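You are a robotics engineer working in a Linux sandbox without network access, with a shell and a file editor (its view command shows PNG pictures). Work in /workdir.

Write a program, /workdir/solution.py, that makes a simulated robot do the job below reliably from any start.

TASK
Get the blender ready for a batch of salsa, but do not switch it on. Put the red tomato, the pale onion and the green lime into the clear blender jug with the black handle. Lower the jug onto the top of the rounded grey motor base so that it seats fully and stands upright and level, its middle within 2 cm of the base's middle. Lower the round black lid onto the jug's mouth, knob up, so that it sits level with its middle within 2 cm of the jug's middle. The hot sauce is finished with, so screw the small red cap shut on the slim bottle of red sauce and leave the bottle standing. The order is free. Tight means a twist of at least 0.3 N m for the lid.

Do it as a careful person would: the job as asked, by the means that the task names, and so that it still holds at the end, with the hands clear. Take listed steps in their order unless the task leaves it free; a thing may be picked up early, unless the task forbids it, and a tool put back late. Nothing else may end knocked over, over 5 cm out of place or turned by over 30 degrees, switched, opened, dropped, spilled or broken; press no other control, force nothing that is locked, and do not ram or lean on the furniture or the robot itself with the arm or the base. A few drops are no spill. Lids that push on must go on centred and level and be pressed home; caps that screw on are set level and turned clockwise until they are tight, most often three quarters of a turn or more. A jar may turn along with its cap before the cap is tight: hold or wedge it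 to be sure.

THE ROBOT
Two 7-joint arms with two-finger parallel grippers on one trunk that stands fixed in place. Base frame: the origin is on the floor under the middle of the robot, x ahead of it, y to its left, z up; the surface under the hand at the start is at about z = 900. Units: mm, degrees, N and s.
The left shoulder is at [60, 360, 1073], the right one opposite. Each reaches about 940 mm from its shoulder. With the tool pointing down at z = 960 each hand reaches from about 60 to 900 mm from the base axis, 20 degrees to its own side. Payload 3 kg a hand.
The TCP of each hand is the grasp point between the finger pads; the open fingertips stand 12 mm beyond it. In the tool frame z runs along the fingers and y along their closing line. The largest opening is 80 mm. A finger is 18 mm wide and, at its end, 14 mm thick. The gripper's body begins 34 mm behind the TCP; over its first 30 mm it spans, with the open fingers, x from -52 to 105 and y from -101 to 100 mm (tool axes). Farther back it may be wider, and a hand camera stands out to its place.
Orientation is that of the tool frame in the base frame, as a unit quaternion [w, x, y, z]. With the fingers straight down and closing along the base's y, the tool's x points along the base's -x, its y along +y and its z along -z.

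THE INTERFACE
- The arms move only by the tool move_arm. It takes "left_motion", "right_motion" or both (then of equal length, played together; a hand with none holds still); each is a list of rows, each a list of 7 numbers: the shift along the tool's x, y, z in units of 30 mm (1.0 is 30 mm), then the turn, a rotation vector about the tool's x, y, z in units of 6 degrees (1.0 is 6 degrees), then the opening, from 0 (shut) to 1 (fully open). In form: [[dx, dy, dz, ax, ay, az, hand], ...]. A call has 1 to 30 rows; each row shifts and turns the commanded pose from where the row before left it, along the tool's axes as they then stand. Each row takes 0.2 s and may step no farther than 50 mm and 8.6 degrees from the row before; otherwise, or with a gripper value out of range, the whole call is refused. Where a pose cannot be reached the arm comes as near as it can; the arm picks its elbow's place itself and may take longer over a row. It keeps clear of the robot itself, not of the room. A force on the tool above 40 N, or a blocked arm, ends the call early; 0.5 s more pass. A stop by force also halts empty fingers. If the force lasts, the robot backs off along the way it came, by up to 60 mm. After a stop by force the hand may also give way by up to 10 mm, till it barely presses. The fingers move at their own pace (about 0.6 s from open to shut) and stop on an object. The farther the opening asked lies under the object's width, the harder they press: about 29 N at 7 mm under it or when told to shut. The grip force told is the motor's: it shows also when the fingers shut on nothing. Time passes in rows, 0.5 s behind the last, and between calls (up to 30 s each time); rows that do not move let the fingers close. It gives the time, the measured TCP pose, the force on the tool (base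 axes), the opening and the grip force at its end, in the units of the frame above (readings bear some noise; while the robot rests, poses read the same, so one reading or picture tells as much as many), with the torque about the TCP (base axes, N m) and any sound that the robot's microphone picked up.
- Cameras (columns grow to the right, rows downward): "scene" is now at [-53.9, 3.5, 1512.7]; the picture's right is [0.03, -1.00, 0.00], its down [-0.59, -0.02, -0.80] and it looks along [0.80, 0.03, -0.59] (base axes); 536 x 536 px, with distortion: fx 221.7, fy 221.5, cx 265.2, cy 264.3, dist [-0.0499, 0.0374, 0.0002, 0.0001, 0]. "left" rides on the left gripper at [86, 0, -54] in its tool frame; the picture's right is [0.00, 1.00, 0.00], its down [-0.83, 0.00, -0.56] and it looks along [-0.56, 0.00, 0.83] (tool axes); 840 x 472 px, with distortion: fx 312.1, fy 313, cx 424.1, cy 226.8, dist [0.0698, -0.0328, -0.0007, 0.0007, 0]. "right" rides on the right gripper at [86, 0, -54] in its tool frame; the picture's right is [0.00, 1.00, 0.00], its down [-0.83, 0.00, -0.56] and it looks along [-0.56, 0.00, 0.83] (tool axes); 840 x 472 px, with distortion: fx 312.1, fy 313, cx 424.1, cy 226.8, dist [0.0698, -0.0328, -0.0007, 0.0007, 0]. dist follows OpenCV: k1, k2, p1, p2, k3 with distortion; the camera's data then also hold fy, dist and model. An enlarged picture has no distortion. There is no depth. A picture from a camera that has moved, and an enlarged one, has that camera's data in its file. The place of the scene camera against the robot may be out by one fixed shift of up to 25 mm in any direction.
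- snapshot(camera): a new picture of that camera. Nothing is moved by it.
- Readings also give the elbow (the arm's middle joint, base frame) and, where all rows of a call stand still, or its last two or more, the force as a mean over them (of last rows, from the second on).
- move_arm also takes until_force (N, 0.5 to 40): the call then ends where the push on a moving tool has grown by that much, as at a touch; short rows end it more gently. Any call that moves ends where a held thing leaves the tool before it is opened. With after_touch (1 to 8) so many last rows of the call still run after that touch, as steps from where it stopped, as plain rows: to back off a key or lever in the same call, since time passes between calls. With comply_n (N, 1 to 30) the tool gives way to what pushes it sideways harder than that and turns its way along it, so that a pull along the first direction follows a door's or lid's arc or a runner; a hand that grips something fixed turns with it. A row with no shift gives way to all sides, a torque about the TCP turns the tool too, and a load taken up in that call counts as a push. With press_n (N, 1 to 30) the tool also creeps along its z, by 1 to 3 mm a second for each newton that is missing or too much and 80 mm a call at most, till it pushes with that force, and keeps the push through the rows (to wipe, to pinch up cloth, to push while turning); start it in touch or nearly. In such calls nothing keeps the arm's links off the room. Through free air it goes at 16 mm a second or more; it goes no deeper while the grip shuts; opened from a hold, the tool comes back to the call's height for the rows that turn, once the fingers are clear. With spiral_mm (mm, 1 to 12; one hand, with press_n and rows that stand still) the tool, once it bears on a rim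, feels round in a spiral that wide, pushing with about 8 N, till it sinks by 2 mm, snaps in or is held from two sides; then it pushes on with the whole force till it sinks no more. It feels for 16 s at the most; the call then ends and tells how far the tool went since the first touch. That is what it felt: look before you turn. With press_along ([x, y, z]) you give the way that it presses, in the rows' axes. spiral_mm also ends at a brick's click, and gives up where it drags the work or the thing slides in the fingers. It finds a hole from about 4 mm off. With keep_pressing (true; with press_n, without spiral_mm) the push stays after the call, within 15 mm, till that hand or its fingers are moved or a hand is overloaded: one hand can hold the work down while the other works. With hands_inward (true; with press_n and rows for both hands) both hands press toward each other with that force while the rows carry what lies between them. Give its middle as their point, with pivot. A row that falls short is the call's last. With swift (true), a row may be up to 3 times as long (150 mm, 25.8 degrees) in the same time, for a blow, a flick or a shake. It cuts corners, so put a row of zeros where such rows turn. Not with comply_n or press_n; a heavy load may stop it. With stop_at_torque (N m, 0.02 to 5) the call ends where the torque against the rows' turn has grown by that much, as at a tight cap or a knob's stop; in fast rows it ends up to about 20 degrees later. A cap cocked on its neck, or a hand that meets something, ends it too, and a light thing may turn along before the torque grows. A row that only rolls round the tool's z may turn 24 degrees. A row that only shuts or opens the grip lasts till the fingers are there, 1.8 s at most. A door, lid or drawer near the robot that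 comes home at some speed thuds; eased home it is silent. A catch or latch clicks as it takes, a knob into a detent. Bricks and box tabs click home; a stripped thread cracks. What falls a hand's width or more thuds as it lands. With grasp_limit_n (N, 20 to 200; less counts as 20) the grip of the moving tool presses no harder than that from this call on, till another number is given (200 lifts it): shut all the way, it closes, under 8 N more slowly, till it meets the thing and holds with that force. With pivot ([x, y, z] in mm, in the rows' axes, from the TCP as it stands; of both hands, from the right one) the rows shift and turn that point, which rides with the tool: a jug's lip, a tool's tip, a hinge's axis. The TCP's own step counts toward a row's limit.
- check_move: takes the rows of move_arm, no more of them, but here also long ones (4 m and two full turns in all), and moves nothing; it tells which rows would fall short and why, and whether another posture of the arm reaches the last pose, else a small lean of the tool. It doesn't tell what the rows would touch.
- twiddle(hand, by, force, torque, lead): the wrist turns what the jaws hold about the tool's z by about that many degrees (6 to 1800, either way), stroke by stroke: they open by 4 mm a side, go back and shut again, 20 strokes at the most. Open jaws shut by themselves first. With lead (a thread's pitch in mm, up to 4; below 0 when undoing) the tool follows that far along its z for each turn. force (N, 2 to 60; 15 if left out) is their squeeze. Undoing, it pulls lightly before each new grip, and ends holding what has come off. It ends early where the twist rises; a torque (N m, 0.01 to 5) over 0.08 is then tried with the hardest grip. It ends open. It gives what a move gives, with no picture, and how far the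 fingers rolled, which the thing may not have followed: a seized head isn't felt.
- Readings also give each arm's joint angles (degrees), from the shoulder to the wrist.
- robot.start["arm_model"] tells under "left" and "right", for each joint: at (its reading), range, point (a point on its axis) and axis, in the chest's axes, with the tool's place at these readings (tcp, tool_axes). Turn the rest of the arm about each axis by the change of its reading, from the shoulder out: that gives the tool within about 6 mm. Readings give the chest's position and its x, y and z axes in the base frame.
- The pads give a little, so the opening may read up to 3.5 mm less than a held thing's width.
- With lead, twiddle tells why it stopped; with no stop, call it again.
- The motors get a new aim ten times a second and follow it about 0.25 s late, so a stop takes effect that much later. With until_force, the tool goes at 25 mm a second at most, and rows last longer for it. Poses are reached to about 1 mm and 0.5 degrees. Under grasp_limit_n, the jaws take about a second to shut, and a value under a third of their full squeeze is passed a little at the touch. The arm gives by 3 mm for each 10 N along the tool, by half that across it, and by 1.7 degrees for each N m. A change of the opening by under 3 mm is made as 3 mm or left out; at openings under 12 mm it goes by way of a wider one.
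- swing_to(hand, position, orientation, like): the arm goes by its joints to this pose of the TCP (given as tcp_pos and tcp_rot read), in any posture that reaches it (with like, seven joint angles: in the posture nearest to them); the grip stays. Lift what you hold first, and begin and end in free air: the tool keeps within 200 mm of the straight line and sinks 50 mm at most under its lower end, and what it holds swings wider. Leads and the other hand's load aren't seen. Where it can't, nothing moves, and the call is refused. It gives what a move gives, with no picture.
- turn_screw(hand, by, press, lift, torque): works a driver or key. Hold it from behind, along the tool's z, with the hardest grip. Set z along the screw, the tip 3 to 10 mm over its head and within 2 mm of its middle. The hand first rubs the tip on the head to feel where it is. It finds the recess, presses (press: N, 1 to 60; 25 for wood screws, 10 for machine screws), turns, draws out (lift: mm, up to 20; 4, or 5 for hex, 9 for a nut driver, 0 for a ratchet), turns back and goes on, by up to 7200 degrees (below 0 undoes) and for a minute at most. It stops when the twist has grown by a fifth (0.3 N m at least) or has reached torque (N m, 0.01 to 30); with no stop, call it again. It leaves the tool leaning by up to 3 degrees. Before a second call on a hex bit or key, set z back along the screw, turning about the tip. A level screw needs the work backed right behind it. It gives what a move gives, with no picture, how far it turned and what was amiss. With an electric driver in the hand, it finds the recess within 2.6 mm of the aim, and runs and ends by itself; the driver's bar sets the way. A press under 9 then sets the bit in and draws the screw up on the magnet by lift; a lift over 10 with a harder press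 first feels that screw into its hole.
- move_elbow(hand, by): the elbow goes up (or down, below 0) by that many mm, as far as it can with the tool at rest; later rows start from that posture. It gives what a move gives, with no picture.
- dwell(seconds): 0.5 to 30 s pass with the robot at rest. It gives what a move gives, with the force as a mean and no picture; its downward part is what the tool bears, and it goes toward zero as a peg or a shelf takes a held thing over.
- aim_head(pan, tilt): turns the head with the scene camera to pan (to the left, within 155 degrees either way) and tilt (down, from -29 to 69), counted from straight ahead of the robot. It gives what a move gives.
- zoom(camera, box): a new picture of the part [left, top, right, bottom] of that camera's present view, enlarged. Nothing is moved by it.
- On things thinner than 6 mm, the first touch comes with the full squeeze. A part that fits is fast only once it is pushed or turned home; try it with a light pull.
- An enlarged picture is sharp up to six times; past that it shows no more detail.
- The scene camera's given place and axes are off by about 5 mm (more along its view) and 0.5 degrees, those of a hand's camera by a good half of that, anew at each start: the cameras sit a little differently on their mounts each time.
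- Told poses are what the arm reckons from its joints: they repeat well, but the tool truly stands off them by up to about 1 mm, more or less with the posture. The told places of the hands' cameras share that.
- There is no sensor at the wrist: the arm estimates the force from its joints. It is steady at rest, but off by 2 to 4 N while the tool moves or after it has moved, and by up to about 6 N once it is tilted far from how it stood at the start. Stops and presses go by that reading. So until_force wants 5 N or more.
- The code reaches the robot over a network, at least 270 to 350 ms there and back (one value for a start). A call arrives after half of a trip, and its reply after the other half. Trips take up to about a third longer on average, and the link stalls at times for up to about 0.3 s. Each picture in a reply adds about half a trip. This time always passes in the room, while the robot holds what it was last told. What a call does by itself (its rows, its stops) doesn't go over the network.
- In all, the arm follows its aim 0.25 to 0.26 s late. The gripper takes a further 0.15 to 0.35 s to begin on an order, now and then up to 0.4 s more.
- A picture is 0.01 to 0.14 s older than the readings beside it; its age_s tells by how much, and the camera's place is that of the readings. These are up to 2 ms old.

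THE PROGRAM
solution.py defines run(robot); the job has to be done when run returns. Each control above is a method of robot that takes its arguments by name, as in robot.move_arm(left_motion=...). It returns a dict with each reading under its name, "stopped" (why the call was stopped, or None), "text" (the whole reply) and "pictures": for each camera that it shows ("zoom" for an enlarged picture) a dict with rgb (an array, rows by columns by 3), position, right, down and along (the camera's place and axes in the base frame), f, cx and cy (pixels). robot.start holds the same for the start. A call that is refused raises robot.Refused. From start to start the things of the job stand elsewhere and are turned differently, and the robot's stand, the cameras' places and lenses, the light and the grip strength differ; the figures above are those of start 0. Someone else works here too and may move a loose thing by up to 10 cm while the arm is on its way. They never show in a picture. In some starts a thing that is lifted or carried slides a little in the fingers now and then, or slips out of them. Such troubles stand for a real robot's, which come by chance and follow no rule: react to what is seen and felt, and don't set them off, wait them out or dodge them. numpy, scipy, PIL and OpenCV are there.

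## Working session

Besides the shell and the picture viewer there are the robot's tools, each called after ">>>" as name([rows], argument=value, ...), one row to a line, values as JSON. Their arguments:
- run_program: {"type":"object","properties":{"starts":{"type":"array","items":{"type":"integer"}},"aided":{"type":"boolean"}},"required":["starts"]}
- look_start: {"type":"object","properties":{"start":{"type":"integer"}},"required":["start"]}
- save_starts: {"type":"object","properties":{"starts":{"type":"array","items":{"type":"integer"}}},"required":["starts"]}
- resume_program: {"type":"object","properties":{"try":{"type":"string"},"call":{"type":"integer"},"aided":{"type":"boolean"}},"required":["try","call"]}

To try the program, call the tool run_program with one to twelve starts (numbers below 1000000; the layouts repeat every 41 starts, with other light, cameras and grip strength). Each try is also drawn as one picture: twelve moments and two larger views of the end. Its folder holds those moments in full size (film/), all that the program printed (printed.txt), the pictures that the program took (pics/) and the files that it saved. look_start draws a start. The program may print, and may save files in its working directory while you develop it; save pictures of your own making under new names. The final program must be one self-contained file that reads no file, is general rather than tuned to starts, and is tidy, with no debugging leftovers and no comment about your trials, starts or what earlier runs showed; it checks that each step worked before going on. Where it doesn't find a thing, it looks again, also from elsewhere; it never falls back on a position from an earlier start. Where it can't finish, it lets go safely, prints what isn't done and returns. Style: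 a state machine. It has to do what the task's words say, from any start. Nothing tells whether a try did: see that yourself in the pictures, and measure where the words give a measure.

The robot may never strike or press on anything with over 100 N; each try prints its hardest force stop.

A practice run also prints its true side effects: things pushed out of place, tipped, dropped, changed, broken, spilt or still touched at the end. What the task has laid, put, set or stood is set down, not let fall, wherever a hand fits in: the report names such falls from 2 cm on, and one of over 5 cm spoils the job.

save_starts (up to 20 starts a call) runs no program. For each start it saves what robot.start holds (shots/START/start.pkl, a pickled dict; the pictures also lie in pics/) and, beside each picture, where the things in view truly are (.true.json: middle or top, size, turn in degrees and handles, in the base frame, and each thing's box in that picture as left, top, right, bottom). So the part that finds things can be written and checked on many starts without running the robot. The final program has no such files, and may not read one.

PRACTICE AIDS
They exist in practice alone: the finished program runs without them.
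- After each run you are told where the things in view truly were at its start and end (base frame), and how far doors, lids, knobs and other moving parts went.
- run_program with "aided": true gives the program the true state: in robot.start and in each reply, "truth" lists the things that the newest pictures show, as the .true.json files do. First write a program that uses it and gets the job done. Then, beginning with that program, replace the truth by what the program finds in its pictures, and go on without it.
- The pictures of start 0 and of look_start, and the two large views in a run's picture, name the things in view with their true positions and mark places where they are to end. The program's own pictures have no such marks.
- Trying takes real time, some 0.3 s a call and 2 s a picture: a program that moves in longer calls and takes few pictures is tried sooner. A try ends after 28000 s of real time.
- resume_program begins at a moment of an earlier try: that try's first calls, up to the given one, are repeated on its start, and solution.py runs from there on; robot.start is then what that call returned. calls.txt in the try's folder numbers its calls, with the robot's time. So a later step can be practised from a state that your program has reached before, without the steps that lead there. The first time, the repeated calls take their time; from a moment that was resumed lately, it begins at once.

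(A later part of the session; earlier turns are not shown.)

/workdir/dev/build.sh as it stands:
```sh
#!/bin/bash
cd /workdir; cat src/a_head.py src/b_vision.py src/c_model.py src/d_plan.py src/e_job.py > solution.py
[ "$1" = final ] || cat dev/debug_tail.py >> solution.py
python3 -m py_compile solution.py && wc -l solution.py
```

>>> run_program(starts=[2050,2051,2052,2053,2054,2055,2056,2057,2058,2059,2060,2061])

```text
start 2050: the program ran to its end; ended at 522 s after 257 calls; force stops 0; side effects: none; picture: runs/050_start2050/film.png
truly, at the start (base frame, mm): tomato middle [522.0, -209.0, 925.0], turned 128.0 degrees; blender jug middle [663.0, 152.0, 1003.0], turned -90.0 degrees; onion middle [499.0, 9.0, 939.0], turned -109.0 degrees; lime middle [491.0, -109.0, 923.0], turned -28.0 degrees; blender middle [706.0, -102.0, 975.0], turned -101.0 degrees; blender lid middle [495.0, 204.0, 919.0], turned 97.0 degrees; hot sauce bottle middle [815.0, -246.0, 991.0], turned 56.0 degrees; microwave time dial middle [483.0, 361.0, 1057.0], turned to 0.0 degrees (shut 0.0, open 330.0); blender drive middle [706.0, -102.0, 1046.0], turned to -0.0 degrees (shut 0.0, open 180.0); blender speed dial middle [615.0, -85.0, 985.0], turned to 0.0 degrees (shut 0.0, open 120.0)
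truly, at the end (base frame, mm): tomato middle [713.0, -135.0, 1163.0], turned -3.0 degrees; blender jug middle [691.0, -123.0, 1153.0], turned -136.0 degrees; onion middle [686.0, -106.0, 1118.0], turned 154.0 degrees; lime middle [743.0, -90.0, 1144.0], turned 162.0 degrees; blender middle [706.0, -102.0, 975.0], turned -101.0 degrees; blender lid middle [709.0, -106.0, 1262.0], turned 95.0 degrees; hot sauce bottle middle [814.0, -246.0, 991.0], turned -8.0 degrees; microwave time dial middle [483.0, 361.0, 1057.0], turned to 0.0 degrees (shut 0.0, open 330.0)
truly, parts that move: microwave time dial turns from 0 (shut) to 330 (open) degrees: 0 at the start, 0 to 0 on the way, 0 at the end; blender drive turns from 0 (shut) to 180 (open) degrees: -0 at the start, -0 to -0 on the way, 0 at the end; blender speed dial turns from 0 (shut) to 120 (open) degrees: 0 at the start, 0 to 0 on the way, 0 at the end; microwave start button slides from 0 (shut) to 2 (open) mm: -0 at the start, -0 to -0 on the way, -0 at the end; microwave stop button slides from 0 (shut) to 2 (open) mm: -0 at the start, -0 to -0 on the way, -0 at the end; microwave door turns from 0 (shut) to 100 (open) degrees: 0 at the start, 0 to 0 on the way, 0 at the end; microwave turntable turns from 0 (shut) to 90 (open) degrees: 0 at the start, 0 to 0 on the way, 0 at the end; right steel cupboard sliding door slides from 0 (shut) to 440 (open) mm: 0 at the start, 0 to 0 on the way, 0 at the end
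carry: the bottle has slid to the tips of the fingers
The blender is ready and the sauce is shut.

start 2051: the program ran to its end; ended at 438 s after 201 calls; force stops 0; side effects: none; picture: runs/050_start2051/film.png
truly, at the start (base frame, mm): tomato middle [425.0, -241.0, 925.0], turned -66.0 degrees; blender jug middle [797.0, 130.0, 1003.0], turned -90.0 degrees; onion middle [404.0, -11.0, 939.0], turned -175.0 degrees; lime middle [478.0, -122.0, 923.0], turned 122.0 degrees; blender middle [620.0, -90.0, 975.0], turned -90.0 degrees; blender lid middle [514.0, 198.0, 919.0], turned 134.0 degrees; hot sauce bottle middle [597.0, -217.0, 991.0], turned -92.0 degrees; microwave time dial middle [433.0, 362.0, 1057.0], turned to 0.0 degrees (shut 0.0, open 330.0); blender drive middle [620.0, -90.0, 1046.0], turned to -0.0 degrees (shut 0.0, open 180.0); blender speed dial middle [527.0, -90.0, 985.0], turned to 0.0 degrees (shut 0.0, open 120.0); microwave start button middle [442.0, 340.0, 949.0], slid to -0.0 (shut 0.0, open 2.0); microwave stop button middle [442.0, 384.0, 949.0], slid to -0.0 (shut 0.0, open 2.0)
truly, at the end (base frame, mm): tomato middle [631.0, -119.0, 1161.0], turned 168.0 degrees; blender jug middle [595.0, -88.0, 1153.0], turned 170.0 degrees; onion middle [640.0, -86.0, 1119.0], turned 56.0 degrees; lime middle [583.0, -100.0, 1131.0], turned -65.0 degrees; blender middle [620.0, -90.0, 975.0], turned -90.0 degrees; blender lid middle [619.0, -93.0, 1262.0], turned 109.0 degrees; hot sauce bottle middle [598.0, -214.0, 991.0], turned -103.0 degrees; microwave time dial middle [433.0, 362.0, 1057.0], turned to 0.0 degrees (shut 0.0, open 330.0); lid middle [598.0, -214.0, 1077.0], turned 15.0 degrees
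truly, parts that move: microwave time dial turns from 0 (shut) to 330 (open) degrees: 0 at the start, 0 to 0 on the way, 0 at the end; blender drive turns from 0 (shut) to 180 (open) degrees: -0 at the start, -0 to -0 on the way, -0 at the end; blender speed dial turns from 0 (shut) to 120 (open) degrees: 0 at the start, 0 to 0 on the way, 0 at the end; microwave start button slides from 0 (shut) to 2 (open) mm: -0 at the start, -0 to -0 on the way, -0 at the end; microwave stop button slides from 0 (shut) to 2 (open) mm: -0 at the start, -0 to -0 on the way, -0 at the end; right steel cupboard sliding door slides from 0 (shut) to 440 (open) mm: 0 at the start, 0 to 0 on the way, 0 at the end; microwave door turns from 0 (shut) to 100 (open) degrees: 0 at the start, 0 to 0 on the way, 0 at the end; microwave turntable turns from 0 (shut) to 90 (open) degrees: 0 at the start, 0 to 0 on the way, 0 at the end
The blender is ready and the sauce is shut.

start 2052: the program ran to its end; ended at 516 s after 252 calls; force stops 0; side effects: none; picture: runs/050_start2052/film.png
truly, at the start (base frame, mm): tomato middle [458.0, -250.0, 925.0], turned 164.0 degrees; blender jug middle [864.0, 96.0, 1003.0], turned -90.0 degrees; onion middle [455.0, 1.0, 939.0], turned -18.0 degrees; lime middle [464.0, -118.0, 923.0], turned -161.0 degrees; blender middle [643.0, -15.0, 975.0], turned -172.0 degrees; blender lid middle [690.0, 227.0, 919.0], turned 74.0 degrees; hot sauce bottle middle [656.0, -225.0, 991.0], turned 105.0 degrees; blender drive middle [643.0, -15.0, 1046.0], turned to -2.2 degrees (shut 0.0, open 180.0); microwave time dial middle [483.0, 362.0, 1057.0], turned to 0.0 degrees (shut 0.0, open 330.0); blender speed dial middle [630.0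, 77.0, 985.0], turned to 0.0 degrees (shut 0.0, open 120.0)
truly, at the end (base frame, mm): tomato middle [658.0, -39.0, 1164.0], turned -38.0 degrees; blender jug middle [623.0, -34.0, 1153.0], turned -136.0 degrees; onion middle [622.0, -27.0, 1119.0], turned 49.0 degrees; lime middle [671.0, 1.0, 1137.0], turned -35.0 degrees; blender middle [643.0, -15.0, 975.0], turned -172.0 degrees; blender lid middle [643.0, -16.0, 1262.0], turned 61.0 degrees; hot sauce bottle middle [657.0, -225.0, 991.0], turned 101.0 degrees; microwave time dial middle [483.0, 362.0, 1057.0], turned to 0.0 degrees (shut 0.0, open 330.0)
truly, parts that move: blender drive turns from 0 (shut) to 180 (open) degrees: -2.2 at the start, -2.2 to -2.2 on the way, -2.2 at the end; microwave time dial turns from 0 (shut) to 330 (open) degrees: 0 at the start, 0 to 0 on the way, 0 at the end; blender speed dial turns from 0 (shut) to 120 (open) degrees: 0 at the start, 0 to 0 on the way, 0 at the end; microwave start button slides from 0 (shut) to 2 (open) mm: -0 at the start, -0 to -0 on the way, -0 at the end; microwave stop button slides from 0 (shut) to 2 (open) mm: -0 at the start, -0 to -0 on the way, -0 at the end; microwave door turns from 0 (shut) to 100 (open) degrees: 0 at the start, 0 to 0 on the way, 0 at the end; right steel cupboard sliding door slides from 0 (shut) to 440 (open) mm: 0 at the start, 0 to 0 on the way, 0 at the end; microwave turntable turns from 0 (shut) to 90 (open) degrees: 0 at the start, 0 to 0 on the way, 0 at the end
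reach: the jug is not where it was expected
carry: the jug is not in the hand
The blender is ready and the sauce is shut.

start 2053: the program ran to its end; ended at 514 s after 265 calls; force stops 0; side effects: none; picture: runs/050_start2053/film.png
truly, at the start (base frame, mm): tomato middle [522.0, -309.0, 925.0], turned 118.0 degrees; blender jug middle [755.0, 132.0, 1003.0], turned -90.0 degrees; onion middle [466.0, -51.0, 939.0], turned -173.0 degrees; lime middle [558.0, -6.0, 923.0], turned -8.0 degrees; blender middle [715.0, -138.0, 975.0], turned -77.0 degrees; blender lid middle [539.0, 177.0, 919.0], turned 118.0 degrees; hot sauce bottle middle [510.0, -179.0, 991.0], turned 79.0 degrees; microwave time dial middle [483.0, 312.0, 1057.0], turned to 0.0 degrees (shut 0.0, open 330.0); microwave start button middle [492.0, 290.0, 949.0], slid to -0.0 (shut 0.0, open 2.0); microwave stop button middle [492.0, 334.0, 949.0], slid to -0.0 (shut 0.0, open 2.0)
truly, at the end (base frame, mm): tomato middle [720.0, -141.0, 1173.0], turned -120.0 degrees; blender jug middle [697.0, -154.0, 1153.0], turned -142.0 degrees; onion middle [703.0, -153.0, 1119.0], turned -17.0 degrees; lime middle [744.0, -114.0, 1133.0], turned 156.0 degrees; blender middle [715.0, -138.0, 975.0], turned -77.0 degrees; blender lid middle [717.0, -139.0, 1262.0], turned 100.0 degrees; hot sauce bottle middle [511.0, -180.0, 991.0], turned 58.0 degrees; microwave time dial middle [483.0, 312.0, 1057.0], turned to 0.0 degrees (shut 0.0, open 330.0); lid middle [511.0, -180.0, 1078.0], turned -24.0 degrees
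truly, parts that move: microwave time dial turns from 0 (shut) to 330 (open) degrees: 0 at the start, 0 to 0 on the way, 0 at the end; microwave start button slides from 0 (shut) to 2 (open) mm: -0 at the start, -0 to -0 on the way, -0 at the end; microwave stop button slides from 0 (shut) to 2 (open) mm: -0 at the start, -0 to -0 on the way, -0 at the end; blender drive turns from 0 (shut) to 180 (open) degrees: -0 at the start, -0 to -0 on the way, -0 at the end; blender speed dial turns from 0 (shut) to 120 (open) degrees: 0 at the start, 0 to 0 on the way, 0 at the end; microwave turntable turns from 0 (shut) to 90 (open) degrees: 0 at the start, 0 to 0 on the way, 0 at the end; microwave door turns from 0 (shut) to 100 (open) degrees: 0 at the start, 0 to 0 on the way, 0 at the end; right steel cupboard sliding door slides from 0 (shut) to 440 (open) mm: 0 at the start, 0 to 0 on the way, 0 at the end
reach: the lid is not where it was expected
The blender is ready and the sauce is shut.

start 2054: the program ran to its end; ended at 562 s after 279 calls; force stops 0; side effects: none; picture: runs/050_start2054/film.png
truly, at the start (base frame, mm): tomato middle [544.0, -231.0, 925.0], turned -29.0 degrees; blender jug middle [633.0, 187.0, 1003.0], turned -90.0 degrees; onion middle [444.0, 58.0, 939.0], turned 157.0 degrees; lime middle [469.0, -58.0, 923.0], turned -149.0 degrees; blender middle [726.0, -57.0, 975.0], turned -82.0 degrees; blender lid middle [454.0, 204.0, 919.0], turned 176.0 degrees; hot sauce bottle middle [565.0, -119.0, 991.0], turned -120.0 degrees; blender speed dial middle [634.0, -69.0, 985.0], turned to 0.0 degrees (shut 0.0, open 120.0); microwave time dial middle [433.0, 362.0, 1057.0], turned to 0.0 degrees (shut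 0.0, open 330.0); blender drive middle [726.0, -57.0, 1046.0], turned to -0.0 degrees (shut 0.0, open 180.0)
truly, at the end (base frame, mm): tomato middle [745.0, -40.0, 1163.0], turned 54.0 degrees; blender jug middle [722.0, -83.0, 1153.0], turned -93.0 degrees; onion middle [738.0, -71.0, 1119.0], turned -4.0 degrees; lime middle [693.0, -36.0, 1135.0], turned 45.0 degrees; blender middle [726.0, -57.0, 975.0], turned -82.0 degrees; blender lid middle [723.0, -57.0, 1262.0], turned -164.0 degrees; hot sauce bottle middle [566.0, -121.0, 991.0], turned -131.0 degrees; microwave time dial middle [433.0, 362.0, 1057.0], turned to 0.0 degrees (shut 0.0, open 330.0)
truly, parts that move: blender speed dial turns from 0 (shut) to 120 (open) degrees: 0 at the start, 0 to 0 on the way, 0 at the end; microwave time dial turns from 0 (shut) to 330 (open) degrees: 0 at the start, 0 to 0 on the way, 0 at the end; blender drive turns from 0 (shut) to 180 (open) degrees: -0 at the start, -0 to -0 on the way, -0 at the end; microwave start button slides from 0 (shut) to 2 (open) mm: -0 at the start, -0 to -0 on the way, -0 at the end; microwave stop button slides from 0 (shut) to 2 (open) mm: -0 at the start, -0 to -0 on the way, -0 at the end; microwave door turns from 0 (shut) to 100 (open) degrees: 0 at the start, 0 to 0 on the way, 0 at the end; microwave turntable turns from 0 (shut) to 90 (open) degrees: 0 at the start, 0 to 0 on the way, 0 at the end; right steel cupboard sliding door slides from 0 (shut) to 440 (open) mm: 0 at the start, 0 to 0 on the way, 0 at the end
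reach: the lid is not where it was expected
carry: the lid is not in the hand
The blender is ready and the sauce is shut.

start 2055: the program ran to its end; ended at 400 s after 188 calls; force stops 0; side effects: none; picture: runs/050_start2055/film.png
truly, at the start (base frame, mm): tomato middle [402.0, -164.0, 925.0], turned -137.0 degrees; blender jug middle [865.0, 87.0, 1003.0], turned -90.0 degrees; onion middle [438.0, 109.0, 939.0], turned 127.0 degrees; lime middle [401.0, -26.0, 923.0], turned -130.0 degrees; blender middle [660.0, 100.0, 975.0], turned -9.0 degrees; blender lid middle [462.0, 276.0, 919.0], turned 77.0 degrees; hot sauce bottle middle [530.0, -223.0, 991.0], turned -3.0 degrees; microwave time dial middle [433.0, 411.0, 1057.0], turned to 0.0 degrees (shut 0.0, open 330.0); blender drive middle [660.0, 100.0, 1046.0], turned to -0.6 degrees (shut 0.0, open 180.0); blender speed dial middle [645.0, 9.0, 985.0], turned to 0.0 degrees (shut 0.0, open 120.0)
truly, at the end (base frame, mm): tomato middle [671.0, 128.0, 1162.0], turned 91.0 degrees; blender jug middle [659.0, 75.0, 1153.0], turned -93.0 degrees; onion middle [639.0, 103.0, 1119.0], turned 13.0 degrees; lime middle [692.0, 85.0, 1132.0], turned 62.0 degrees; blender middle [660.0, 100.0, 975.0], turned -9.0 degrees; blender lid middle [659.0, 98.0, 1262.0], turned 78.0 degrees; hot sauce bottle middle [529.0, -222.0, 991.0], turned -1.0 degrees; microwave time dial middle [433.0, 411.0, 1057.0], turned to 0.0 degrees (shut 0.0, open 330.0); lid middle [529.0, -222.0, 1078.0], turned 4.0 degrees
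truly, parts that move: microwave time dial turns from 0 (shut) to 330 (open) degrees: 0 at the start, 0 to 0 on the way, 0 at the end; blender drive turns from 0 (shut) to 180 (open) degrees: -0.6 at the start, -0.6 to -0.6 on the way, -0.6 at the end; blender speed dial turns from 0 (shut) to 120 (open) degrees: 0 at the start, 0 to 0 on the way, 0 at the end; microwave start button slides from 0 (shut) to 2 (open) mm: -0 at the start, -0 to -0 on the way, -0 at the end; microwave stop button slides from 0 (shut) to 2 (open) mm: -0 at the start, -0 to -0 on the way, -0 at the end; microwave door turns from 0 (shut) to 100 (open) degrees: 0 at the start, 0 to 0 on the way, 0 at the end; right steel cupboard sliding door slides from 0 (shut) to 440 (open) mm: 0 at the start, 0 to 0 on the way, 0 at the end; microwave turntable turns from 0 (shut) to 90 (open) degrees: 0 at the start, 0 to 0 on the way, 0 at the end
The blender is ready and the sauce is shut.

start 2056: the program ran to its end; ended at 397 s after 199 calls; force stops 0; side effects: none; picture: runs/050_start2056/film.png
truly, at the start (base frame, mm): tomato middle [449.0, -232.0, 925.0], turned -123.0 degrees; blender jug middle [746.0, 134.0, 1003.0], turned -90.0 degrees; onion middle [522.0, -3.0, 939.0], turned -179.0 degrees; lime middle [566.0, -140.0, 923.0], turned 123.0 degrees; blender middle [754.0, -132.0, 975.0], turned -169.0 degrees; blender lid middle [460.0, 150.0, 919.0], turned 35.0 degrees; hot sauce bottle middle [557.0, -285.0, 991.0], turned 133.0 degrees; microwave time dial middle [433.0, 311.0, 1057.0], turned to 0.0 degrees (shut 0.0, open 330.0)
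truly, at the end (base frame, mm): tomato middle [782.0, -141.0, 1160.0], turned 60.0 degrees; blender jug middle [740.0, -155.0, 1153.0], turned -116.0 degrees; onion middle [743.0, -151.0, 1119.0], turned 52.0 degrees; lime middle [763.0, -97.0, 1132.0], turned 180.0 degrees; blender middle [754.0, -132.0, 975.0], turned -169.0 degrees; blender lid middle [751.0, -132.0, 1262.0], turned 8.0 degrees; hot sauce bottle middle [561.0, -290.0, 991.0], turned 124.0 degrees; microwave time dial middle [433.0, 311.0, 1057.0], turned to 0.0 degrees (shut 0.0, open 330.0); lid middle [561.0, -290.0, 1078.0], turned -21.0 degrees; microwave door middle [458.0, 556.0, 1051.0], turned to 0.0 degrees (shut 0.0, open 100.0)
truly, parts that move: microwave time dial turns from 0 (shut) to 330 (open) degrees: 0 at the start, 0 to 0 on the way, 0 at the end; microwave door turns from 0 (shut) to 100 (open) degrees: 0 at the start, 0 to 0 on the way, 0 at the end; blender drive turns from 0 (shut) to 180 (open) degrees: -0 at the start, -0 to -0 on the way, 0 at the end; blender speed dial turns from 0 (shut) to 120 (open) degrees: 0 at the start, 0 to 0 on the way, 0 at the end; microwave start button slides from 0 (shut) to 2 (open) mm: -0 at the start, -0 to -0 on the way, -0 at the end; microwave stop button slides from 0 (shut) to 2 (open) mm: -0 at the start, -0 to -0 on the way, -0 at the end; microwave turntable turns from 0 (shut) to 90 (open) degrees: 0 at the start, 0 to 0 on the way, 0 at the end; right steel cupboard sliding door slides from 0 (shut) to 440 (open) mm: 0 at the start, 0 to 0 on the way, 0 at the end
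The blender is ready and the sauce is shut.

start 2057: the program ran to its end; ended at 516 s after 243 calls; force stops 0; side effects: none; picture: runs/050_start2057/film.png
truly, at the start (base frame, mm): tomato middle [403.0, -207.0, 925.0], turned 93.0 degrees; blender jug middle [649.0, 238.0, 1003.0], turned -90.0 degrees; onion middle [466.0, 58.0, 939.0], turned 14.0 degrees; lime middle [479.0, -180.0, 923.0], turned -79.0 degrees; blender middle [644.0, -57.0, 975.0], turned 28.0 degrees; blender lid middle [457.0, 264.0, 919.0], turned 75.0 degrees; hot sauce bottle middle [807.0, -170.0, 991.0], turned -125.0 degrees; blender drive middle [644.0, -57.0, 1046.0], turned to 0.0 degrees (shut 0.0, open 180.0); microwave time dial middle [433.0, 412.0, 1057.0], turned to 0.0 degrees (shut 0.0, open 330.0); blender speed dial middle [688.0, -139.0, 985.0], turned to 0.0 degrees (shut 0.0, open 120.0)
truly, at the end (base frame, mm): tomato middle [638.0, -23.0, 1160.0], turned -176.0 degrees; blender jug middle [627.0, -74.0, 1153.0], turned -137.0 degrees; onion middle [625.0, -62.0, 1119.0], turned 126.0 degrees; lime middle [682.0, -50.0, 1133.0], turned 114.0 degrees; blender middle [644.0, -57.0, 975.0], turned 28.0 degrees; blender lid middle [645.0, -58.0, 1262.0], turned 44.0 degrees; hot sauce bottle middle [811.0, -167.0, 991.0], turned -103.0 degrees; microwave time dial middle [433.0, 412.0, 1057.0], turned to 0.0 degrees (shut 0.0, open 330.0)
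truly, parts that move: blender drive turns from 0 (shut) to 180 (open) degrees: 0 at the start, 0 to 0 on the way, 0 at the end; microwave time dial turns from 0 (shut) to 330 (open) degrees: 0 at the start, 0 to 0 on the way, 0 at the end; blender speed dial turns from 0 (shut) to 120 (open) degrees: 0 at the start, 0 to 0 on the way, 0 at the end; microwave start button slides from 0 (shut) to 2 (open) mm: -0 at the start, -0 to -0 on the way, -0 at the end; microwave stop button slides from 0 (shut) to 2 (open) mm: -0 at the start, -0 to -0 on the way, -0 at the end; microwave door turns from 0 (shut) to 100 (open) degrees: 0 at the start, 0 to 0 on the way, 0 at the end; microwave turntable turns from 0 (shut) to 90 (open) degrees: 0 at the start, 0 to 0 on the way, 0 at the end; right steel cupboard sliding door slides from 0 (shut) to 440 (open) mm: 0 at the start, 0 to 0 on the way, 0 at the end
The blender is ready and the sauce is shut.

start 2058: the program ran to its end; ended at 512 s after 245 calls; force stops 0; side effects: none; picture: runs/050_start2058/film.png
truly, at the start (base frame, mm): tomato middle [536.0, -189.0, 925.0], turned 171.0 degrees; blender jug middle [830.0, 194.0, 1003.0], turned -90.0 degrees; onion middle [551.0, -7.0, 939.0], turned -130.0 degrees; lime middle [627.0, -137.0, 923.0], turned -42.0 degrees; blender middle [821.0, -92.0, 975.0], turned -108.0 degrees; blender lid middle [554.0, 186.0, 919.0], turned 14.0 degrees; hot sauce bottle middle [711.0, -257.0, 991.0], turned 142.0 degrees; microwave time dial middle [533.0, 362.0, 1057.0], turned to 0.0 degrees (shut 0.0, open 330.0); microwave start button middle [542.0, 340.0, 949.0], slid to -0.0 (shut 0.0, open 2.0); microwave stop button middle [542.0,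 384.0, 949.0], slid to -0.0 (shut 0.0, open 2.0)
truly, at the end (base frame, mm): tomato middle [839.0, -71.0, 1166.0], turned -2.0 degrees; blender jug middle [798.0, -101.0, 1153.0], turned -161.0 degrees; onion middle [803.0, -83.0, 1119.0], turned 35.0 degrees; lime middle [854.0, -112.0, 1134.0], turned 104.0 degrees; blender middle [821.0, -92.0, 975.0], turned -108.0 degrees; blender lid middle [823.0, -92.0, 1262.0], turned 11.0 degrees; hot sauce bottle middle [713.0, -257.0, 991.0], turned 122.0 degrees; microwave time dial middle [533.0, 362.0, 1057.0], turned to 0.0 degrees (shut 0.0, open 330.0)
truly, parts that move: microwave time dial turns from 0 (shut) to 330 (open) degrees: 0 at the start, 0 to 0 on the way, 0 at the end; microwave start button slides from 0 (shut) to 2 (open) mm: -0 at the start, -0 to -0 on the way, -0 at the end; microwave stop button slides from 0 (shut) to 2 (open) mm: -0 at the start, -0 to -0 on the way, -0 at the end; microwave door turns from 0 (shut) to 100 (open) degrees: 0 at the start, 0 to 0 on the way, 0 at the end; blender speed dial turns from 0 (shut) to 120 (open) degrees: 0 at the start, 0 to 0 on the way, 0 at the end; blender drive turns from 0 (shut) to 180 (open) degrees: -0 at the start, -0 to -0 on the way, -0 at the end; microwave turntable turns from 0 (shut) to 90 (open) degrees: 0 at the start, 0 to 0 on the way, 0 at the end; right steel cupboard sliding door slides from 0 (shut) to 440 (open) mm: 0 at the start, 0 to 0 on the way, 0 at the end
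The blender is ready and the sauce is shut.

start 2059: the program ran to its end; ended at 670 s after 336 calls; force stops 0; side effects: hot sauce tipped; hot sauce was pushed out of place; picture: runs/050_start2059/film.png
truly, at the start (base frame, mm): tomato middle [520.0, -314.0, 925.0], turned 90.0 degrees; blender jug middle [681.0, 138.0, 1003.0], turned -90.0 degrees; onion middle [429.0, -55.0, 939.0], turned -81.0 degrees; lime middle [446.0, -176.0, 923.0], turned -168.0 degrees; blender middle [615.0, -158.0, 975.0], turned -74.0 degrees; blender lid middle [525.0, 137.0, 919.0], turned 1.0 degrees; hot sauce bottle middle [597.0, -316.0, 991.0], turned 61.0 degrees; blender drive middle [615.0, -158.0, 1046.0], turned to -0.0 degrees (shut 0.0, open 180.0); blender speed dial middle [526.0, -184.0, 985.0], turned to 0.0 degrees (shut 0.0, open 120.0); microwave time dial middle [433.0, 312.0, 1057.0], turned to 0.0 degrees (shut 0.0, open 330.0)
truly, at the end (base frame, mm): tomato middle [597.0, -178.0, 1159.0], turned -117.0 degrees; blender jug middle [597.0, -139.0, 1153.0], turned 135.0 degrees; onion middle [628.0, -169.0, 1120.0], turned 114.0 degrees; lime middle [587.0, -130.0, 1130.0], turned 35.0 degrees; blender middle [615.0, -158.0, 975.0], turned -74.0 degrees; blender lid middle [612.0, -155.0, 1262.0], turned -31.0 degrees; hot sauce bottle middle [710.0, -309.0, 923.0], turned 104.0 degrees; microwave time dial middle [433.0, 312.0, 1057.0], turned to 0.0 degrees (shut 0.0, open 330.0); microwave door middle [458.0, 556.0, 1051.0], turned to 0.0 degrees (shut 0.0, open 100.0)
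truly, parts that move: blender drive turns from 0 (shut) to 180 (open) degrees: -0 at the start, -0 to -0 on the way, -0 at the end; blender speed dial turns from 0 (shut) to 120 (open) degrees: 0 at the start, 0 to 0 on the way, 0 at the end; microwave time dial turns from 0 (shut) to 330 (open) degrees: 0 at the start, 0 to 0 on the way, 0 at the end; microwave door turns from 0 (shut) to 100 (open) degrees: 0 at the start, 0 to 0 on the way, 0 at the end; microwave start button slides from 0 (shut) to 2 (open) mm: -0 at the start, -0 to -0 on the way, -0 at the end; microwave stop button slides from 0 (shut) to 2 (open) mm: -0 at the start, -0 to -0 on the way, -0 at the end; microwave turntable turns from 0 (shut) to 90 (open) degrees: 0 at the start, 0 to 0 on the way, 0 at the end; right steel cupboard sliding door slides from 0 (shut) to 440 (open) mm: 0 at the start, 0 to 0 on the way, 0 at the end
release: the right hand fell short of its pose
release: the bottle is not where it was expected
The bottle is nowhere to be seen.
The bottle is nowhere to be seen.
The bottle is nowhere to be seen.
The bottle is nowhere to be seen.
Not done: the bottle is not back in its place.

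start 2060: the program ran to its end; ended at 566 s after 287 calls; force stops 0; side effects: none; picture: runs/050_start2060/film.png
truly, at the start (base frame, mm): tomato middle [496.0, -238.0, 925.0], turned 163.0 degrees; blender jug middle [692.0, 118.0, 1003.0], turned -90.0 degrees; onion middle [490.0, -20.0, 939.0], turned -90.0 degrees; lime middle [505.0, -149.0, 923.0], turned 162.0 degrees; blender middle [670.0, -140.0, 975.0], turned -90.0 degrees; blender lid middle [531.0, 158.0, 919.0], turned 178.0 degrees; hot sauce bottle middle [693.0, -303.0, 991.0], turned 163.0 degrees; blender drive middle [670.0, -140.0, 1046.0], turned to -0.0 degrees (shut 0.0, open 180.0); blender speed dial middle [577.0, -140.0, 985.0], turned to 0.0 degrees (shut 0.0, open 120.0); microwave time dial middle [483.0, 312.0, 1057.0], turned to 0.0 degrees (shut 0.0, open 330.0)
truly, at the end (base frame, mm): tomato middle [645.0, -161.0, 1160.0], turned -14.0 degrees; blender jug middle [648.0, -151.0, 1153.0], turned -166.0 degrees; onion middle [687.0, -156.0, 1120.0], turned 100.0 degrees; lime middle [652.0, -113.0, 1135.0], turned 21.0 degrees; blender middle [670.0, -140.0, 975.0], turned -90.0 degrees; blender lid middle [671.0, -146.0, 1262.0], turned 158.0 degrees; hot sauce bottle middle [693.0, -303.0, 991.0], turned -178.0 degrees; microwave time dial middle [483.0, 312.0, 1057.0], turned to 0.0 degrees (shut 0.0, open 330.0)
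truly, parts that move: blender drive turns from 0 (shut) to 180 (open) degrees: -0 at the start, -0 to -0 on the way, 0 at the end; blender speed dial turns from 0 (shut) to 120 (open) degrees: 0 at the start, 0 to 0 on the way, 0 at the end; microwave time dial turns from 0 (shut) to 330 (open) degrees: 0 at the start, 0 to 0 on the way, 0 at the end; microwave start button slides from 0 (shut) to 2 (open) mm: -0 at the start, -0 to -0 on the way, -0 at the end; microwave stop button slides from 0 (shut) to 2 (open) mm: -0 at the start, -0 to -0 on the way, -0 at the end; microwave door turns from 0 (shut) to 100 (open) degrees: 0 at the start, 0 to 0 on the way, 0 at the end; microwave turntable turns from 0 (shut) to 90 (open) degrees: 0 at the start, 0 to 0 on the way, 0 at the end; right steel cupboard sliding door slides from 0 (shut) to 440 (open) mm: 0 at the start, 0 to 0 on the way, 0 at the end
carry: the bottle has slid to the tips of the fingers
carry: the lid is not in the hand
The blender is ready and the sauce is shut.

start 2061: the program ran to its end; ended at 425 s after 195 calls; force stops 0; side effects: none; picture: runs/050_start2061/film.png
truly, at the start (base frame, mm): tomato middle [567.0, -238.0, 925.0], turned -74.0 degrees; blender jug middle [755.0, 136.0, 1003.0], turned -90.0 degrees; onion middle [476.0, 27.0, 939.0], turned -7.0 degrees; lime middle [442.0, -118.0, 923.0], turned -64.0 degrees; blender middle [781.0, -70.0, 975.0], turned -180.0 degrees; blender lid middle [482.0, 215.0, 919.0], turned 1.0 degrees; hot sauce bottle middle [631.0, -119.0, 991.0], turned -57.0 degrees; microwave time dial middle [433.0, 361.0, 1057.0], turned to 0.0 degrees (shut 0.0, open 330.0); blender drive middle [781.0, -70.0, 1046.0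], turned to -0.0 degrees (shut 0.0, open 180.0)
truly, at the end (base frame, mm): tomato middle [778.0, -70.0, 1176.0], turned 103.0 degrees; blender jug middle [773.0, -96.0, 1153.0], turned -100.0 degrees; onion middle [753.0, -72.0, 1121.0], turned -171.0 degrees; lime middle [814.0, -74.0, 1139.0], turned 68.0 degrees; blender middle [781.0, -70.0, 975.0], turned -180.0 degrees; blender lid middle [778.0, -71.0, 1262.0], turned -26.0 degrees; hot sauce bottle middle [632.0, -120.0, 991.0], turned -57.0 degrees; microwave time dial middle [433.0, 361.0, 1057.0], turned to 0.0 degrees (shut 0.0, open 330.0)
truly, parts that move: microwave time dial turns from 0 (shut) to 330 (open) degrees: 0 at the start, 0 to 0 on the way, 0 at the end; blender drive turns from 0 (shut) to 180 (open) degrees: -0 at the start, -0 to -0 on the way, 0 at the end; blender speed dial turns from 0 (shut) to 120 (open) degrees: 0 at the start, 0 to 0 on the way, 0 at the end; microwave start button slides from 0 (shut) to 2 (open) mm: -0 at the start, -0 to -0 on the way, -0 at the end; microwave stop button slides from 0 (shut) to 2 (open) mm: -0 at the start, -0 to -0 on the way, -0 at the end; microwave turntable turns from 0 (shut) to 90 (open) degrees: 0 at the start, 0 to 0 on the way, 0 at the end; right steel cupboard sliding door slides from 0 (shut) to 440 (open) mm: 0 at the start, 0 to 0 on the way, 0 at the end; right wall cupboard door turns from 0 (shut) to 108 (open) degrees: 0 at the start, 0 to 0 on the way, 0 at the end
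The blender is ready and the sauce is shut.
```

View /workdir/runs/050_start2059/film.png

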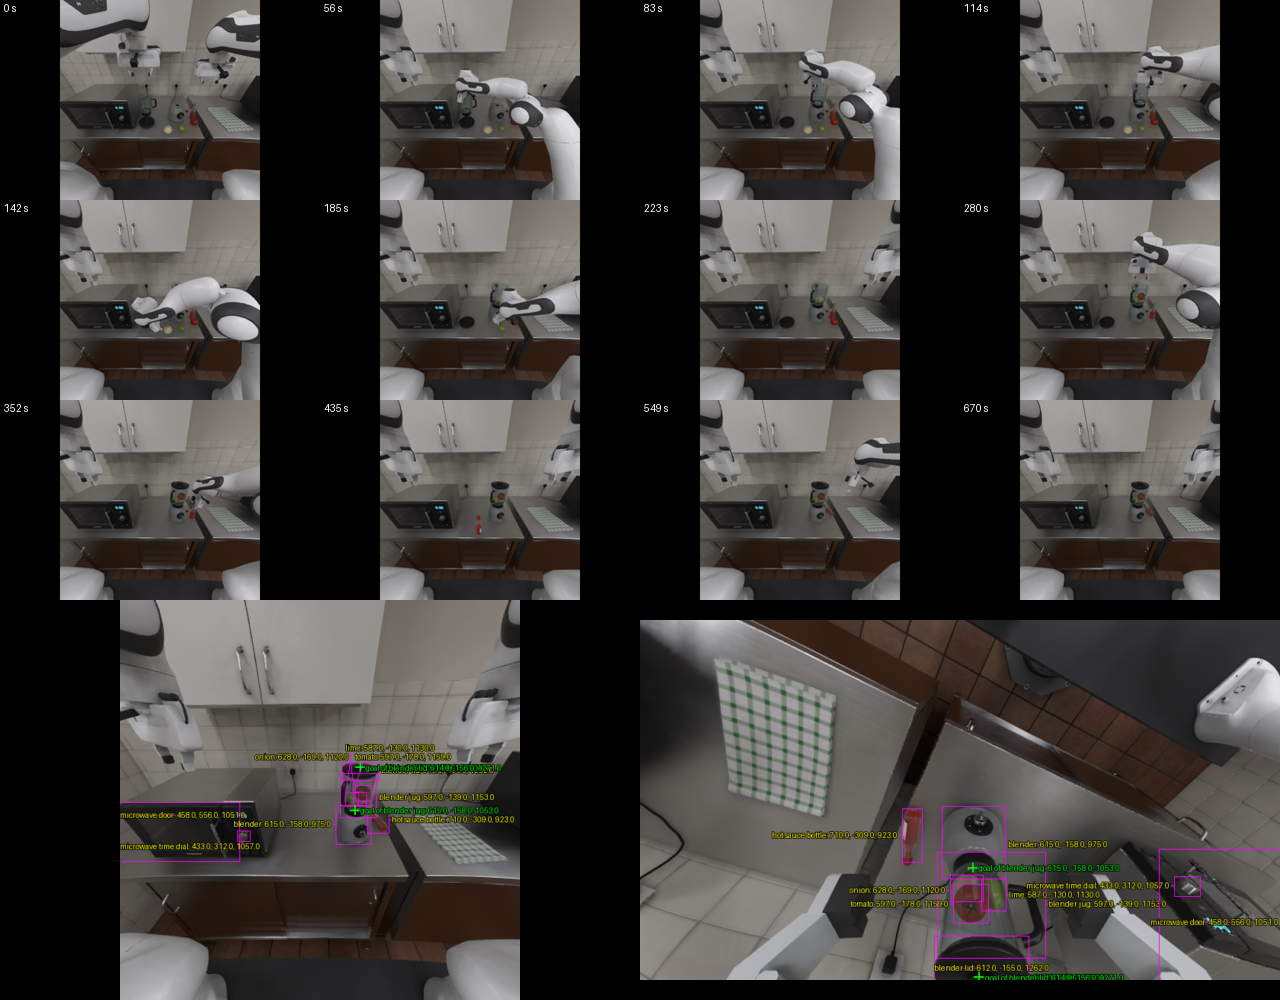

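```bash
cd /workdir; ls runs/050_start2059; sed -n '222,262p' runs/050_start2059/calls.txt | cut -c1-210
```

```text
calls.txt
film
film.png
pics
printed.txt
solution.py
222 435.5 s snapshot
223 436.0 s snapshot
224 440.8 s swing_to
225 443.1 s swing_to
226 445.0 s swing_to
227 446.4 s move_arm
228 446.7 s snapshot
229 450.1 s move_arm
230 450.5 s snapshot
231 452.9 s move_arm
232 453.2 s snapshot
233 455.6 s move_arm
234 457.9 s swing_to
235 459.6 s move_arm
236 459.9 s snapshot
237 462.4 s move_arm
238 462.7 s snapshot
239 464.3 s move_arm
240 464.6 s snapshot
241 466.5 s move_arm
242 492.6 s twiddle
243 494.3 s move_arm
244 496.1 s move_arm
245 496.4 s snapshot
246 500.7 s swing_to
247 502.5 s move_arm
248 505.4 s move_arm
249 507.0 s move_arm
250 509.0 s swing_to
251 511.2 s swing_to
252 513.2 s swing_to
253 514.9 s move_arm
254 515.2 s snapshot
255 515.6 s snapshot
256 519.9 s swing_to
257 521.5 s move_arm
258 521.9 s snapshot
259 525.3 s move_arm
260 525.6 s snapshot
261 527.9 s move_arm
262 528.2 s snapshot
```

```bash
cd /workdir; sed -n '262,284p' runs/050_start2059/calls.txt | tr '\n' ';'; ls runs/050_start2059/pics | grep png | awk -F_ '$1>=260 && $1<=290' | tr '\n' ' '; cat dev/rv.py; dev/build.sh
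```

```text
262 528.2 s snapshot;263 530.2 s move_arm;264 531.6 s move_arm;265 532.0 s snapshot;266 536.6 s move_arm;267 536.9 s snapshot;268 539.1 s move_arm;269 539.5 s snapshot;270 540.0 s snapshot;271 542.8 s move_arm;272 544.5 s move_arm;273 546.7 s move_arm;274 547.0 s snapshot;275 549.2 s swing_to;276 551.0 s swing_to;277 552.7 s move_arm;278 553.0 s snapshot;279 553.5 s snapshot;280 557.1 s swing_to;281 557.5 s snapshot;282 560.4 s swing_to;283 563.1 s swing_to;284 563.4 s snapshot;263_right.png 265_right.png 267_right.png 272_left.png 274_left.png 276_left.png 282_left.png exec(open('/workdir/dev/vlib.py').read())
import glob
def shots(run): return {int(k):v for k,v in json.load(open(sorted(glob.glob(f'/workdir/runs/{run}*'))[0]+'/shots.json')).items()}
def rview(run,n,S=None):
    S=S or shots(run); s=S[n]; d=sorted(glob.glob(f'/workdir/runs/{run}*'))[0]
    F=[f[:-4] for f in sorted(glob.glob(d+'/pics/*.png'),key=lambda f:int(f.split('/')[-1].split('_')[0])) if '/000_' not in f]; c=load(F[sorted(S).index(n)]); v=View(c,s['shift'],np.array(s['cast'],np.float32)); v.rgb=c['rgb']; v.T=s['truth']; v.s=s; return v
def draw(v,name,place,yaw,col=(0,255,255),im=None):
    im=v.rgb[...,::-1].copy() if im is None else im
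    for c,w,cl in (SHAPES[name] if isinstance(name,str) else name):
        P,_=v.outline(place+cl@spin(UP,yaw).T,48)
        for u in v.project(P): cv2.circle(im,(int(round(u[0])),int(round(u[1]))),1,col,-1)
    return im
if __name__=='__main__':
    run,name=sys.argv[1:3]; ims=[]
    for n in map(int,sys.argv[3:]):
        v=rview(run,n); p=true_place(v.T,name)
        im=v.rgb[...,::-1].copy() if p is None else draw(v,name,p,v.T[NAMES[name]]['yaw'])
        cv2.putText(im,str(n),(5,20),0,.7,(0,255,255),2); ims.append(im)
    sheet(ims,2)
1733 solution.py
```

>>> run_program(starts=[2059], aided=true)

```text
start 2059: the program ran to its end; ended at 668 s after 330 calls; force stops 0; side effects: hot sauce/cap on the floor; hot sauce broken; spilled 114 ml or g; something was spilt; picture: runs/051_start2059/film.png
truly, at the start (base frame, mm): tomato middle [520.0, -314.0, 925.0], turned 90.0 degrees; blender jug middle [681.0, 138.0, 1003.0], turned -90.0 degrees; onion middle [429.0, -55.0, 939.0], turned -81.0 degrees; lime middle [446.0, -176.0, 923.0], turned -168.0 degrees; blender middle [615.0, -158.0, 975.0], turned -74.0 degrees; blender lid middle [525.0, 137.0, 919.0], turned 1.0 degrees; hot sauce bottle middle [597.0, -316.0, 991.0], turned 61.0 degrees; blender drive middle [615.0, -158.0, 1046.0], turned to -0.0 degrees (shut 0.0, open 180.0); blender speed dial middle [526.0, -184.0, 985.0], turned to 0.0 degrees (shut 0.0, open 120.0); microwave time dial middle [433.0, 312.0, 1057.0], turned to 0.0 degrees (shut 0.0, open 330.0)
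truly, at the end (base frame, mm): tomato middle [642.0, -170.0, 1166.0], turned -90.0 degrees; blender jug middle [591.0, -155.0, 1153.0], turned 171.0 degrees; onion middle [625.0, -133.0, 1121.0], turned 101.0 degrees; lime middle [597.0, -191.0, 1129.0], turned -16.0 degrees; blender middle [615.0, -158.0, 975.0], turned -74.0 degrees; blender lid middle [615.0, -159.0, 1262.0], turned 4.0 degrees; hot sauce bottle middle [5896.0, -24705.0, -59909.0], turned 25.0 degrees; microwave time dial middle [433.0, 312.0, 1057.0], turned to 0.0 degrees (shut 0.0, open 330.0); microwave door middle [458.0, 556.0, 1051.0], turned to 0.0 degrees (shut 0.0, open 100.0)
truly, parts that move: blender drive turns from 0 (shut) to 180 (open) degrees: -0 at the start, -0 to -0 on the way, 0 at the end; blender speed dial turns from 0 (shut) to 120 (open) degrees: 0 at the start, 0 to 0 on the way, 0 at the end; microwave time dial turns from 0 (shut) to 330 (open) degrees: 0 at the start, 0 to 0 on the way, 0 at the end; microwave door turns from 0 (shut) to 100 (open) degrees: 0 at the start, 0 to 0 on the way, 0 at the end; microwave start button slides from 0 (shut) to 2 (open) mm: -0 at the start, -0 to -0 on the way, -0 at the end; microwave stop button slides from 0 (shut) to 2 (open) mm: -0 at the start, -0 to -0 on the way, -0 at the end; microwave turntable turns from 0 (shut) to 90 (open) degrees: 0 at the start, 0 to 0 on the way, 0 at the end; right steel cupboard sliding door slides from 0 (shut) to 440 (open) mm: 0 at the start, 0 to 0 on the way, 0 at the end
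carry: the lid is not in the hand
release: the bottle is not where it was expected
The bottle is nowhere to be seen.
The bottle is nowhere to be seen.
The bottle is nowhere to be seen.
The bottle is nowhere to be seen.
Not done: the bottle is not back in its place.
```

```bash
cd /workdir; awk '/PLAN.*bottle -> home/{p=1} p' runs/051_start2059/log.txt | head -40 | sed 's/ q \[[^]]*\]//; s/   */ /g' | cut -c1-190; grep "PLAN.*bottle\|SEE slide \(neck\|cap on\)" runs/051_start2059/log.txt | cut -c1-170; grep "^room\| room " runs/051_start2059/log.txt | cut -c1-80
```

```text
247 504.6 PLAN jug bottle -> home right cost 11 lean -12.0 place [ 434.2 0.1 1062. ] end [ 596.5 -317.4 1062. ] cpu 2
247 504.6 REACH
248 511.1 swing_to right [ 425. -16.7 1230.7] op 79.9 gf 0.1 F [3.2 0.9 0.4] dq 2 {'fingers rolled': 261.0, 'strokes': 4} 
249 512.4 swing_to right [ 425.3 -16.4 1149.9] op 79.9 gf 0.0 F [1.1 0.2 1.3] dq 2 {'fingers rolled': 261.0, 'strokes': 4} 
250 514.1 move_arm right [ 425.2 -16.3 1150.1] op 56.1 gf 0.1 F [1. 0.1 1.2] {'fingers rolled': 261.0, 'strokes': 4} 
251 514.1 SEE cap on 0.80 at [436. -0.7 900. ] moved [ 1.8 -0.8 0. ] err [-1. -1.7 0. ] tilt 0
252 518.0 move_arm right [ 432.5 -6.5 1092. ] op 56.1 gf 0.0 F [1.9 0.5 1.4] {'fingers rolled': 261.0, 'strokes': 4} 
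253 518.0 SEE cap on 0.64 at [436. -0.7 900. ] moved [0. 0. 0.] err [-1. -1.7 0. ] tilt 0
254 520.8 move_arm right [ 435.1 -0.9 1061.5] op 56.1 gf 0.0 F [0.4 0.5 2.8] {'fingers rolled': 261.0, 'strokes': 4} 
255 520.8 SEE cap on 0.77 at [437.6 1.4 900. ] moved [1.6 2.1 0. ] err [0.6 0.4 0. ] tilt 0
255 520.8 GRASP
256 523.5 move_arm right [ 435.7 -0.7 1061.4] op 21.4 gf 24.8 F [1.3 1.1 2.9] {'fingers rolled': 261.0, 'strokes': 4} 
256 523.5 CARRY
257 525.7 move_arm right [ 436. 0.4 1084.2] op 21.4 gf 24.9 F [ 1.5 0.4 -1. ] {'fingers rolled': 261.0, 'strokes': 4} 
258 525.7 SEE slide cap on 0.79 drop 1.0 belief err [-3.8 -5.6 1.2] tilt 5
259 529.0 move_arm right [ 355.2 -77. 1086.5] op 21.4 gf 25.0 F [ 2. 0.5 -0.4] {'fingers rolled': 261.0, 'strokes': 4} 
260 529.0 SEE slide cap on 0.78 drop 1.0 belief err [-4.2 -6.3 1.5] tilt 4
261 533.4 move_arm right [ 487.2 -325.8 1085.4] op 21.4 gf 24.9 F [ 2. 1.3 -2.2] {'fingers rolled': 261.0, 'strokes': 4} 
262 533.4 SEE slide cap on 0.79 drop 1.5 belief err [-4.7 -5.4 1.4] tilt 5
263 536.0 move_arm right [ 596. -316.7 1085.8] op 21.4 gf 24.6 F [ 1.7 -0.5 -1. ] {'fingers rolled': 261.0, 'strokes': 4} 
264 536.0 SEE slide cap on 0.77 drop 1.0 belief err [-5.4 -5.5 0.8] tilt 4
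264 536.0 LOWER
265 536.0 SEE slide cap on 0.77 drop 1.0 belief err [-5.4 -5.5 0.8] tilt 4
266 539.9 move_arm right [ 597.2 -317.3 1062.4] op 21.4 gf 25.4 F [ 0.5 -0.5 -1.7] stopped in row 10 (right hand): the force on the tool changed by as much as was asked; the commanded pose n
266 539.9 RELEASE
267 541.6 move_arm right [ 597.3 -317.2 1062.2] op 56.4 gf 0.1 F [ 0. -0.5 0.1] {'fingers rolled': 261.0, 'strokes': 4} 
268 543.6 move_arm right [ 588.5 -326.3 1120.4] op 56.4 gf 0.2 F [ 0.7 0.5 -3.1] {'fingers rolled': 261.0, 'strokes': 4} 
269 543.6 SEE cap on 0.15 at [ 570.5 -322.2 900. ] moved [-25.9 -4.8 0. ] err [ -6.5 -16.2 -56. ] tilt 5
269 543.6 TROUBLE release the bottle is not where it was expected
269 543.6 RECOVER
269 543.6 SURVEY
270 546.8 swing_to right [ 310.6 -329.8 1399.9] op 56.4 gf 0.0 F [ 2.9 -0.1 -1.7] dq 1 {'fingers rolled': 261.0, 'strokes': 4} 
271 548.2 move_arm right [ 310.6 -329.7 1400.5] op 79.9 gf 0.1 F [ 3.2 -0.3 0.9] {'fingers rolled': 261.0, 'strokes': 4} 
273 548.2 SEARCH bottle 2 0.01 [ 994.3 -215.5 900. ] true [ 5896. -24705. -60002.]
273 548.2 FOUND lid[ 1 -1 0] jug[1 0 0] bottle[-5300 24388 60902] base[-1 1 0] lost {'bottle'}
273 548.2 CONF lid 0.00 lid 0.70 jug 0.32 jug 0.55
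274 553.8 swing_to right [ 455.1 -268.4 1262.8] op 79.9 gf 0.0 F [0.1 0.5 1.8] dq 1 {'fingers rolled': 261.0, 'strokes': 4} 
275 553.8 SEARCH bottle 1 0.16 [ 372.3 -222.7 900. ] true [ 5896. -24705. -60002.]
275 553.8 FOUND lid[ 1 -1 0] jug[1 0 0] bottle[-5300 24388 60902] base[-1 1 0] lost {'bottle'}
275 553.8 CONF 
149  316.0 PLAN jug bottle -> counter right cost 28 lean -12.0 place [ 593.8 -316.2 1062. ] end [ 434.    1. 1062.] cpu 5
159  337.1   SEE slide neck 0.57 drop 0.5 belief err [-1.7 -2.9  0.8] tilt 1
161  339.7   SEE slide neck 0.52 drop 0.0 belief err [-2.4 -1.3 -0.2] tilt 0
163  344.2   SEE slide neck 0.52 drop 1.0 belief err [-1.6 -0.5  0.1] tilt 0
165  346.2   SEE slide neck 0.60 drop 1.0 belief err [-1.5 -0.9  0.2] tilt 0
166  346.2   SEE slide neck 0.60 drop 1.0 belief err [-1.5 -0.9  0.2] tilt 0
175  359.8 PLAN jug cap -> bottle right cost 44 lean -25.0 place [ 698.5 -298.8  918.2] end [ 434.    -0.1 1101.2] cpu 2
211  420.1 PLAN jug bottle -> held right cost 20 lean None place [434.1  -3.8 987. ] end None cpu 2
247  504.6 PLAN jug bottle -> home right cost 11 lean -12.0 place [ 434.2    0.1 1062. ] end [ 596.5 -317.4 1062. ] cpu 2
258  525.7   SEE slide cap on 0.79 drop 1.0 belief err [-3.8 -5.6  1.2] tilt 5
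260  529.0   SEE slide cap on 0.78 drop 1.0 belief err [-4.2 -6.3  1.5] tilt 4
262  533.4   SEE slide cap on 0.79 drop 1.5 belief err [-4.7 -5.4  1.4] tilt 5
264  536.0   SEE slide cap on 0.77 drop 1.0 belief err [-5.4 -5.5  0.8] tilt 4
265  536.0   SEE slide cap on 0.77 drop 1.0 belief err [-5.4 -5.5  0.8] tilt 4
  4    6.4 room [ 365. -348.    0.] 0.0 {'left': array([ 0.9,  1.3, -2.2]), 'rig
```

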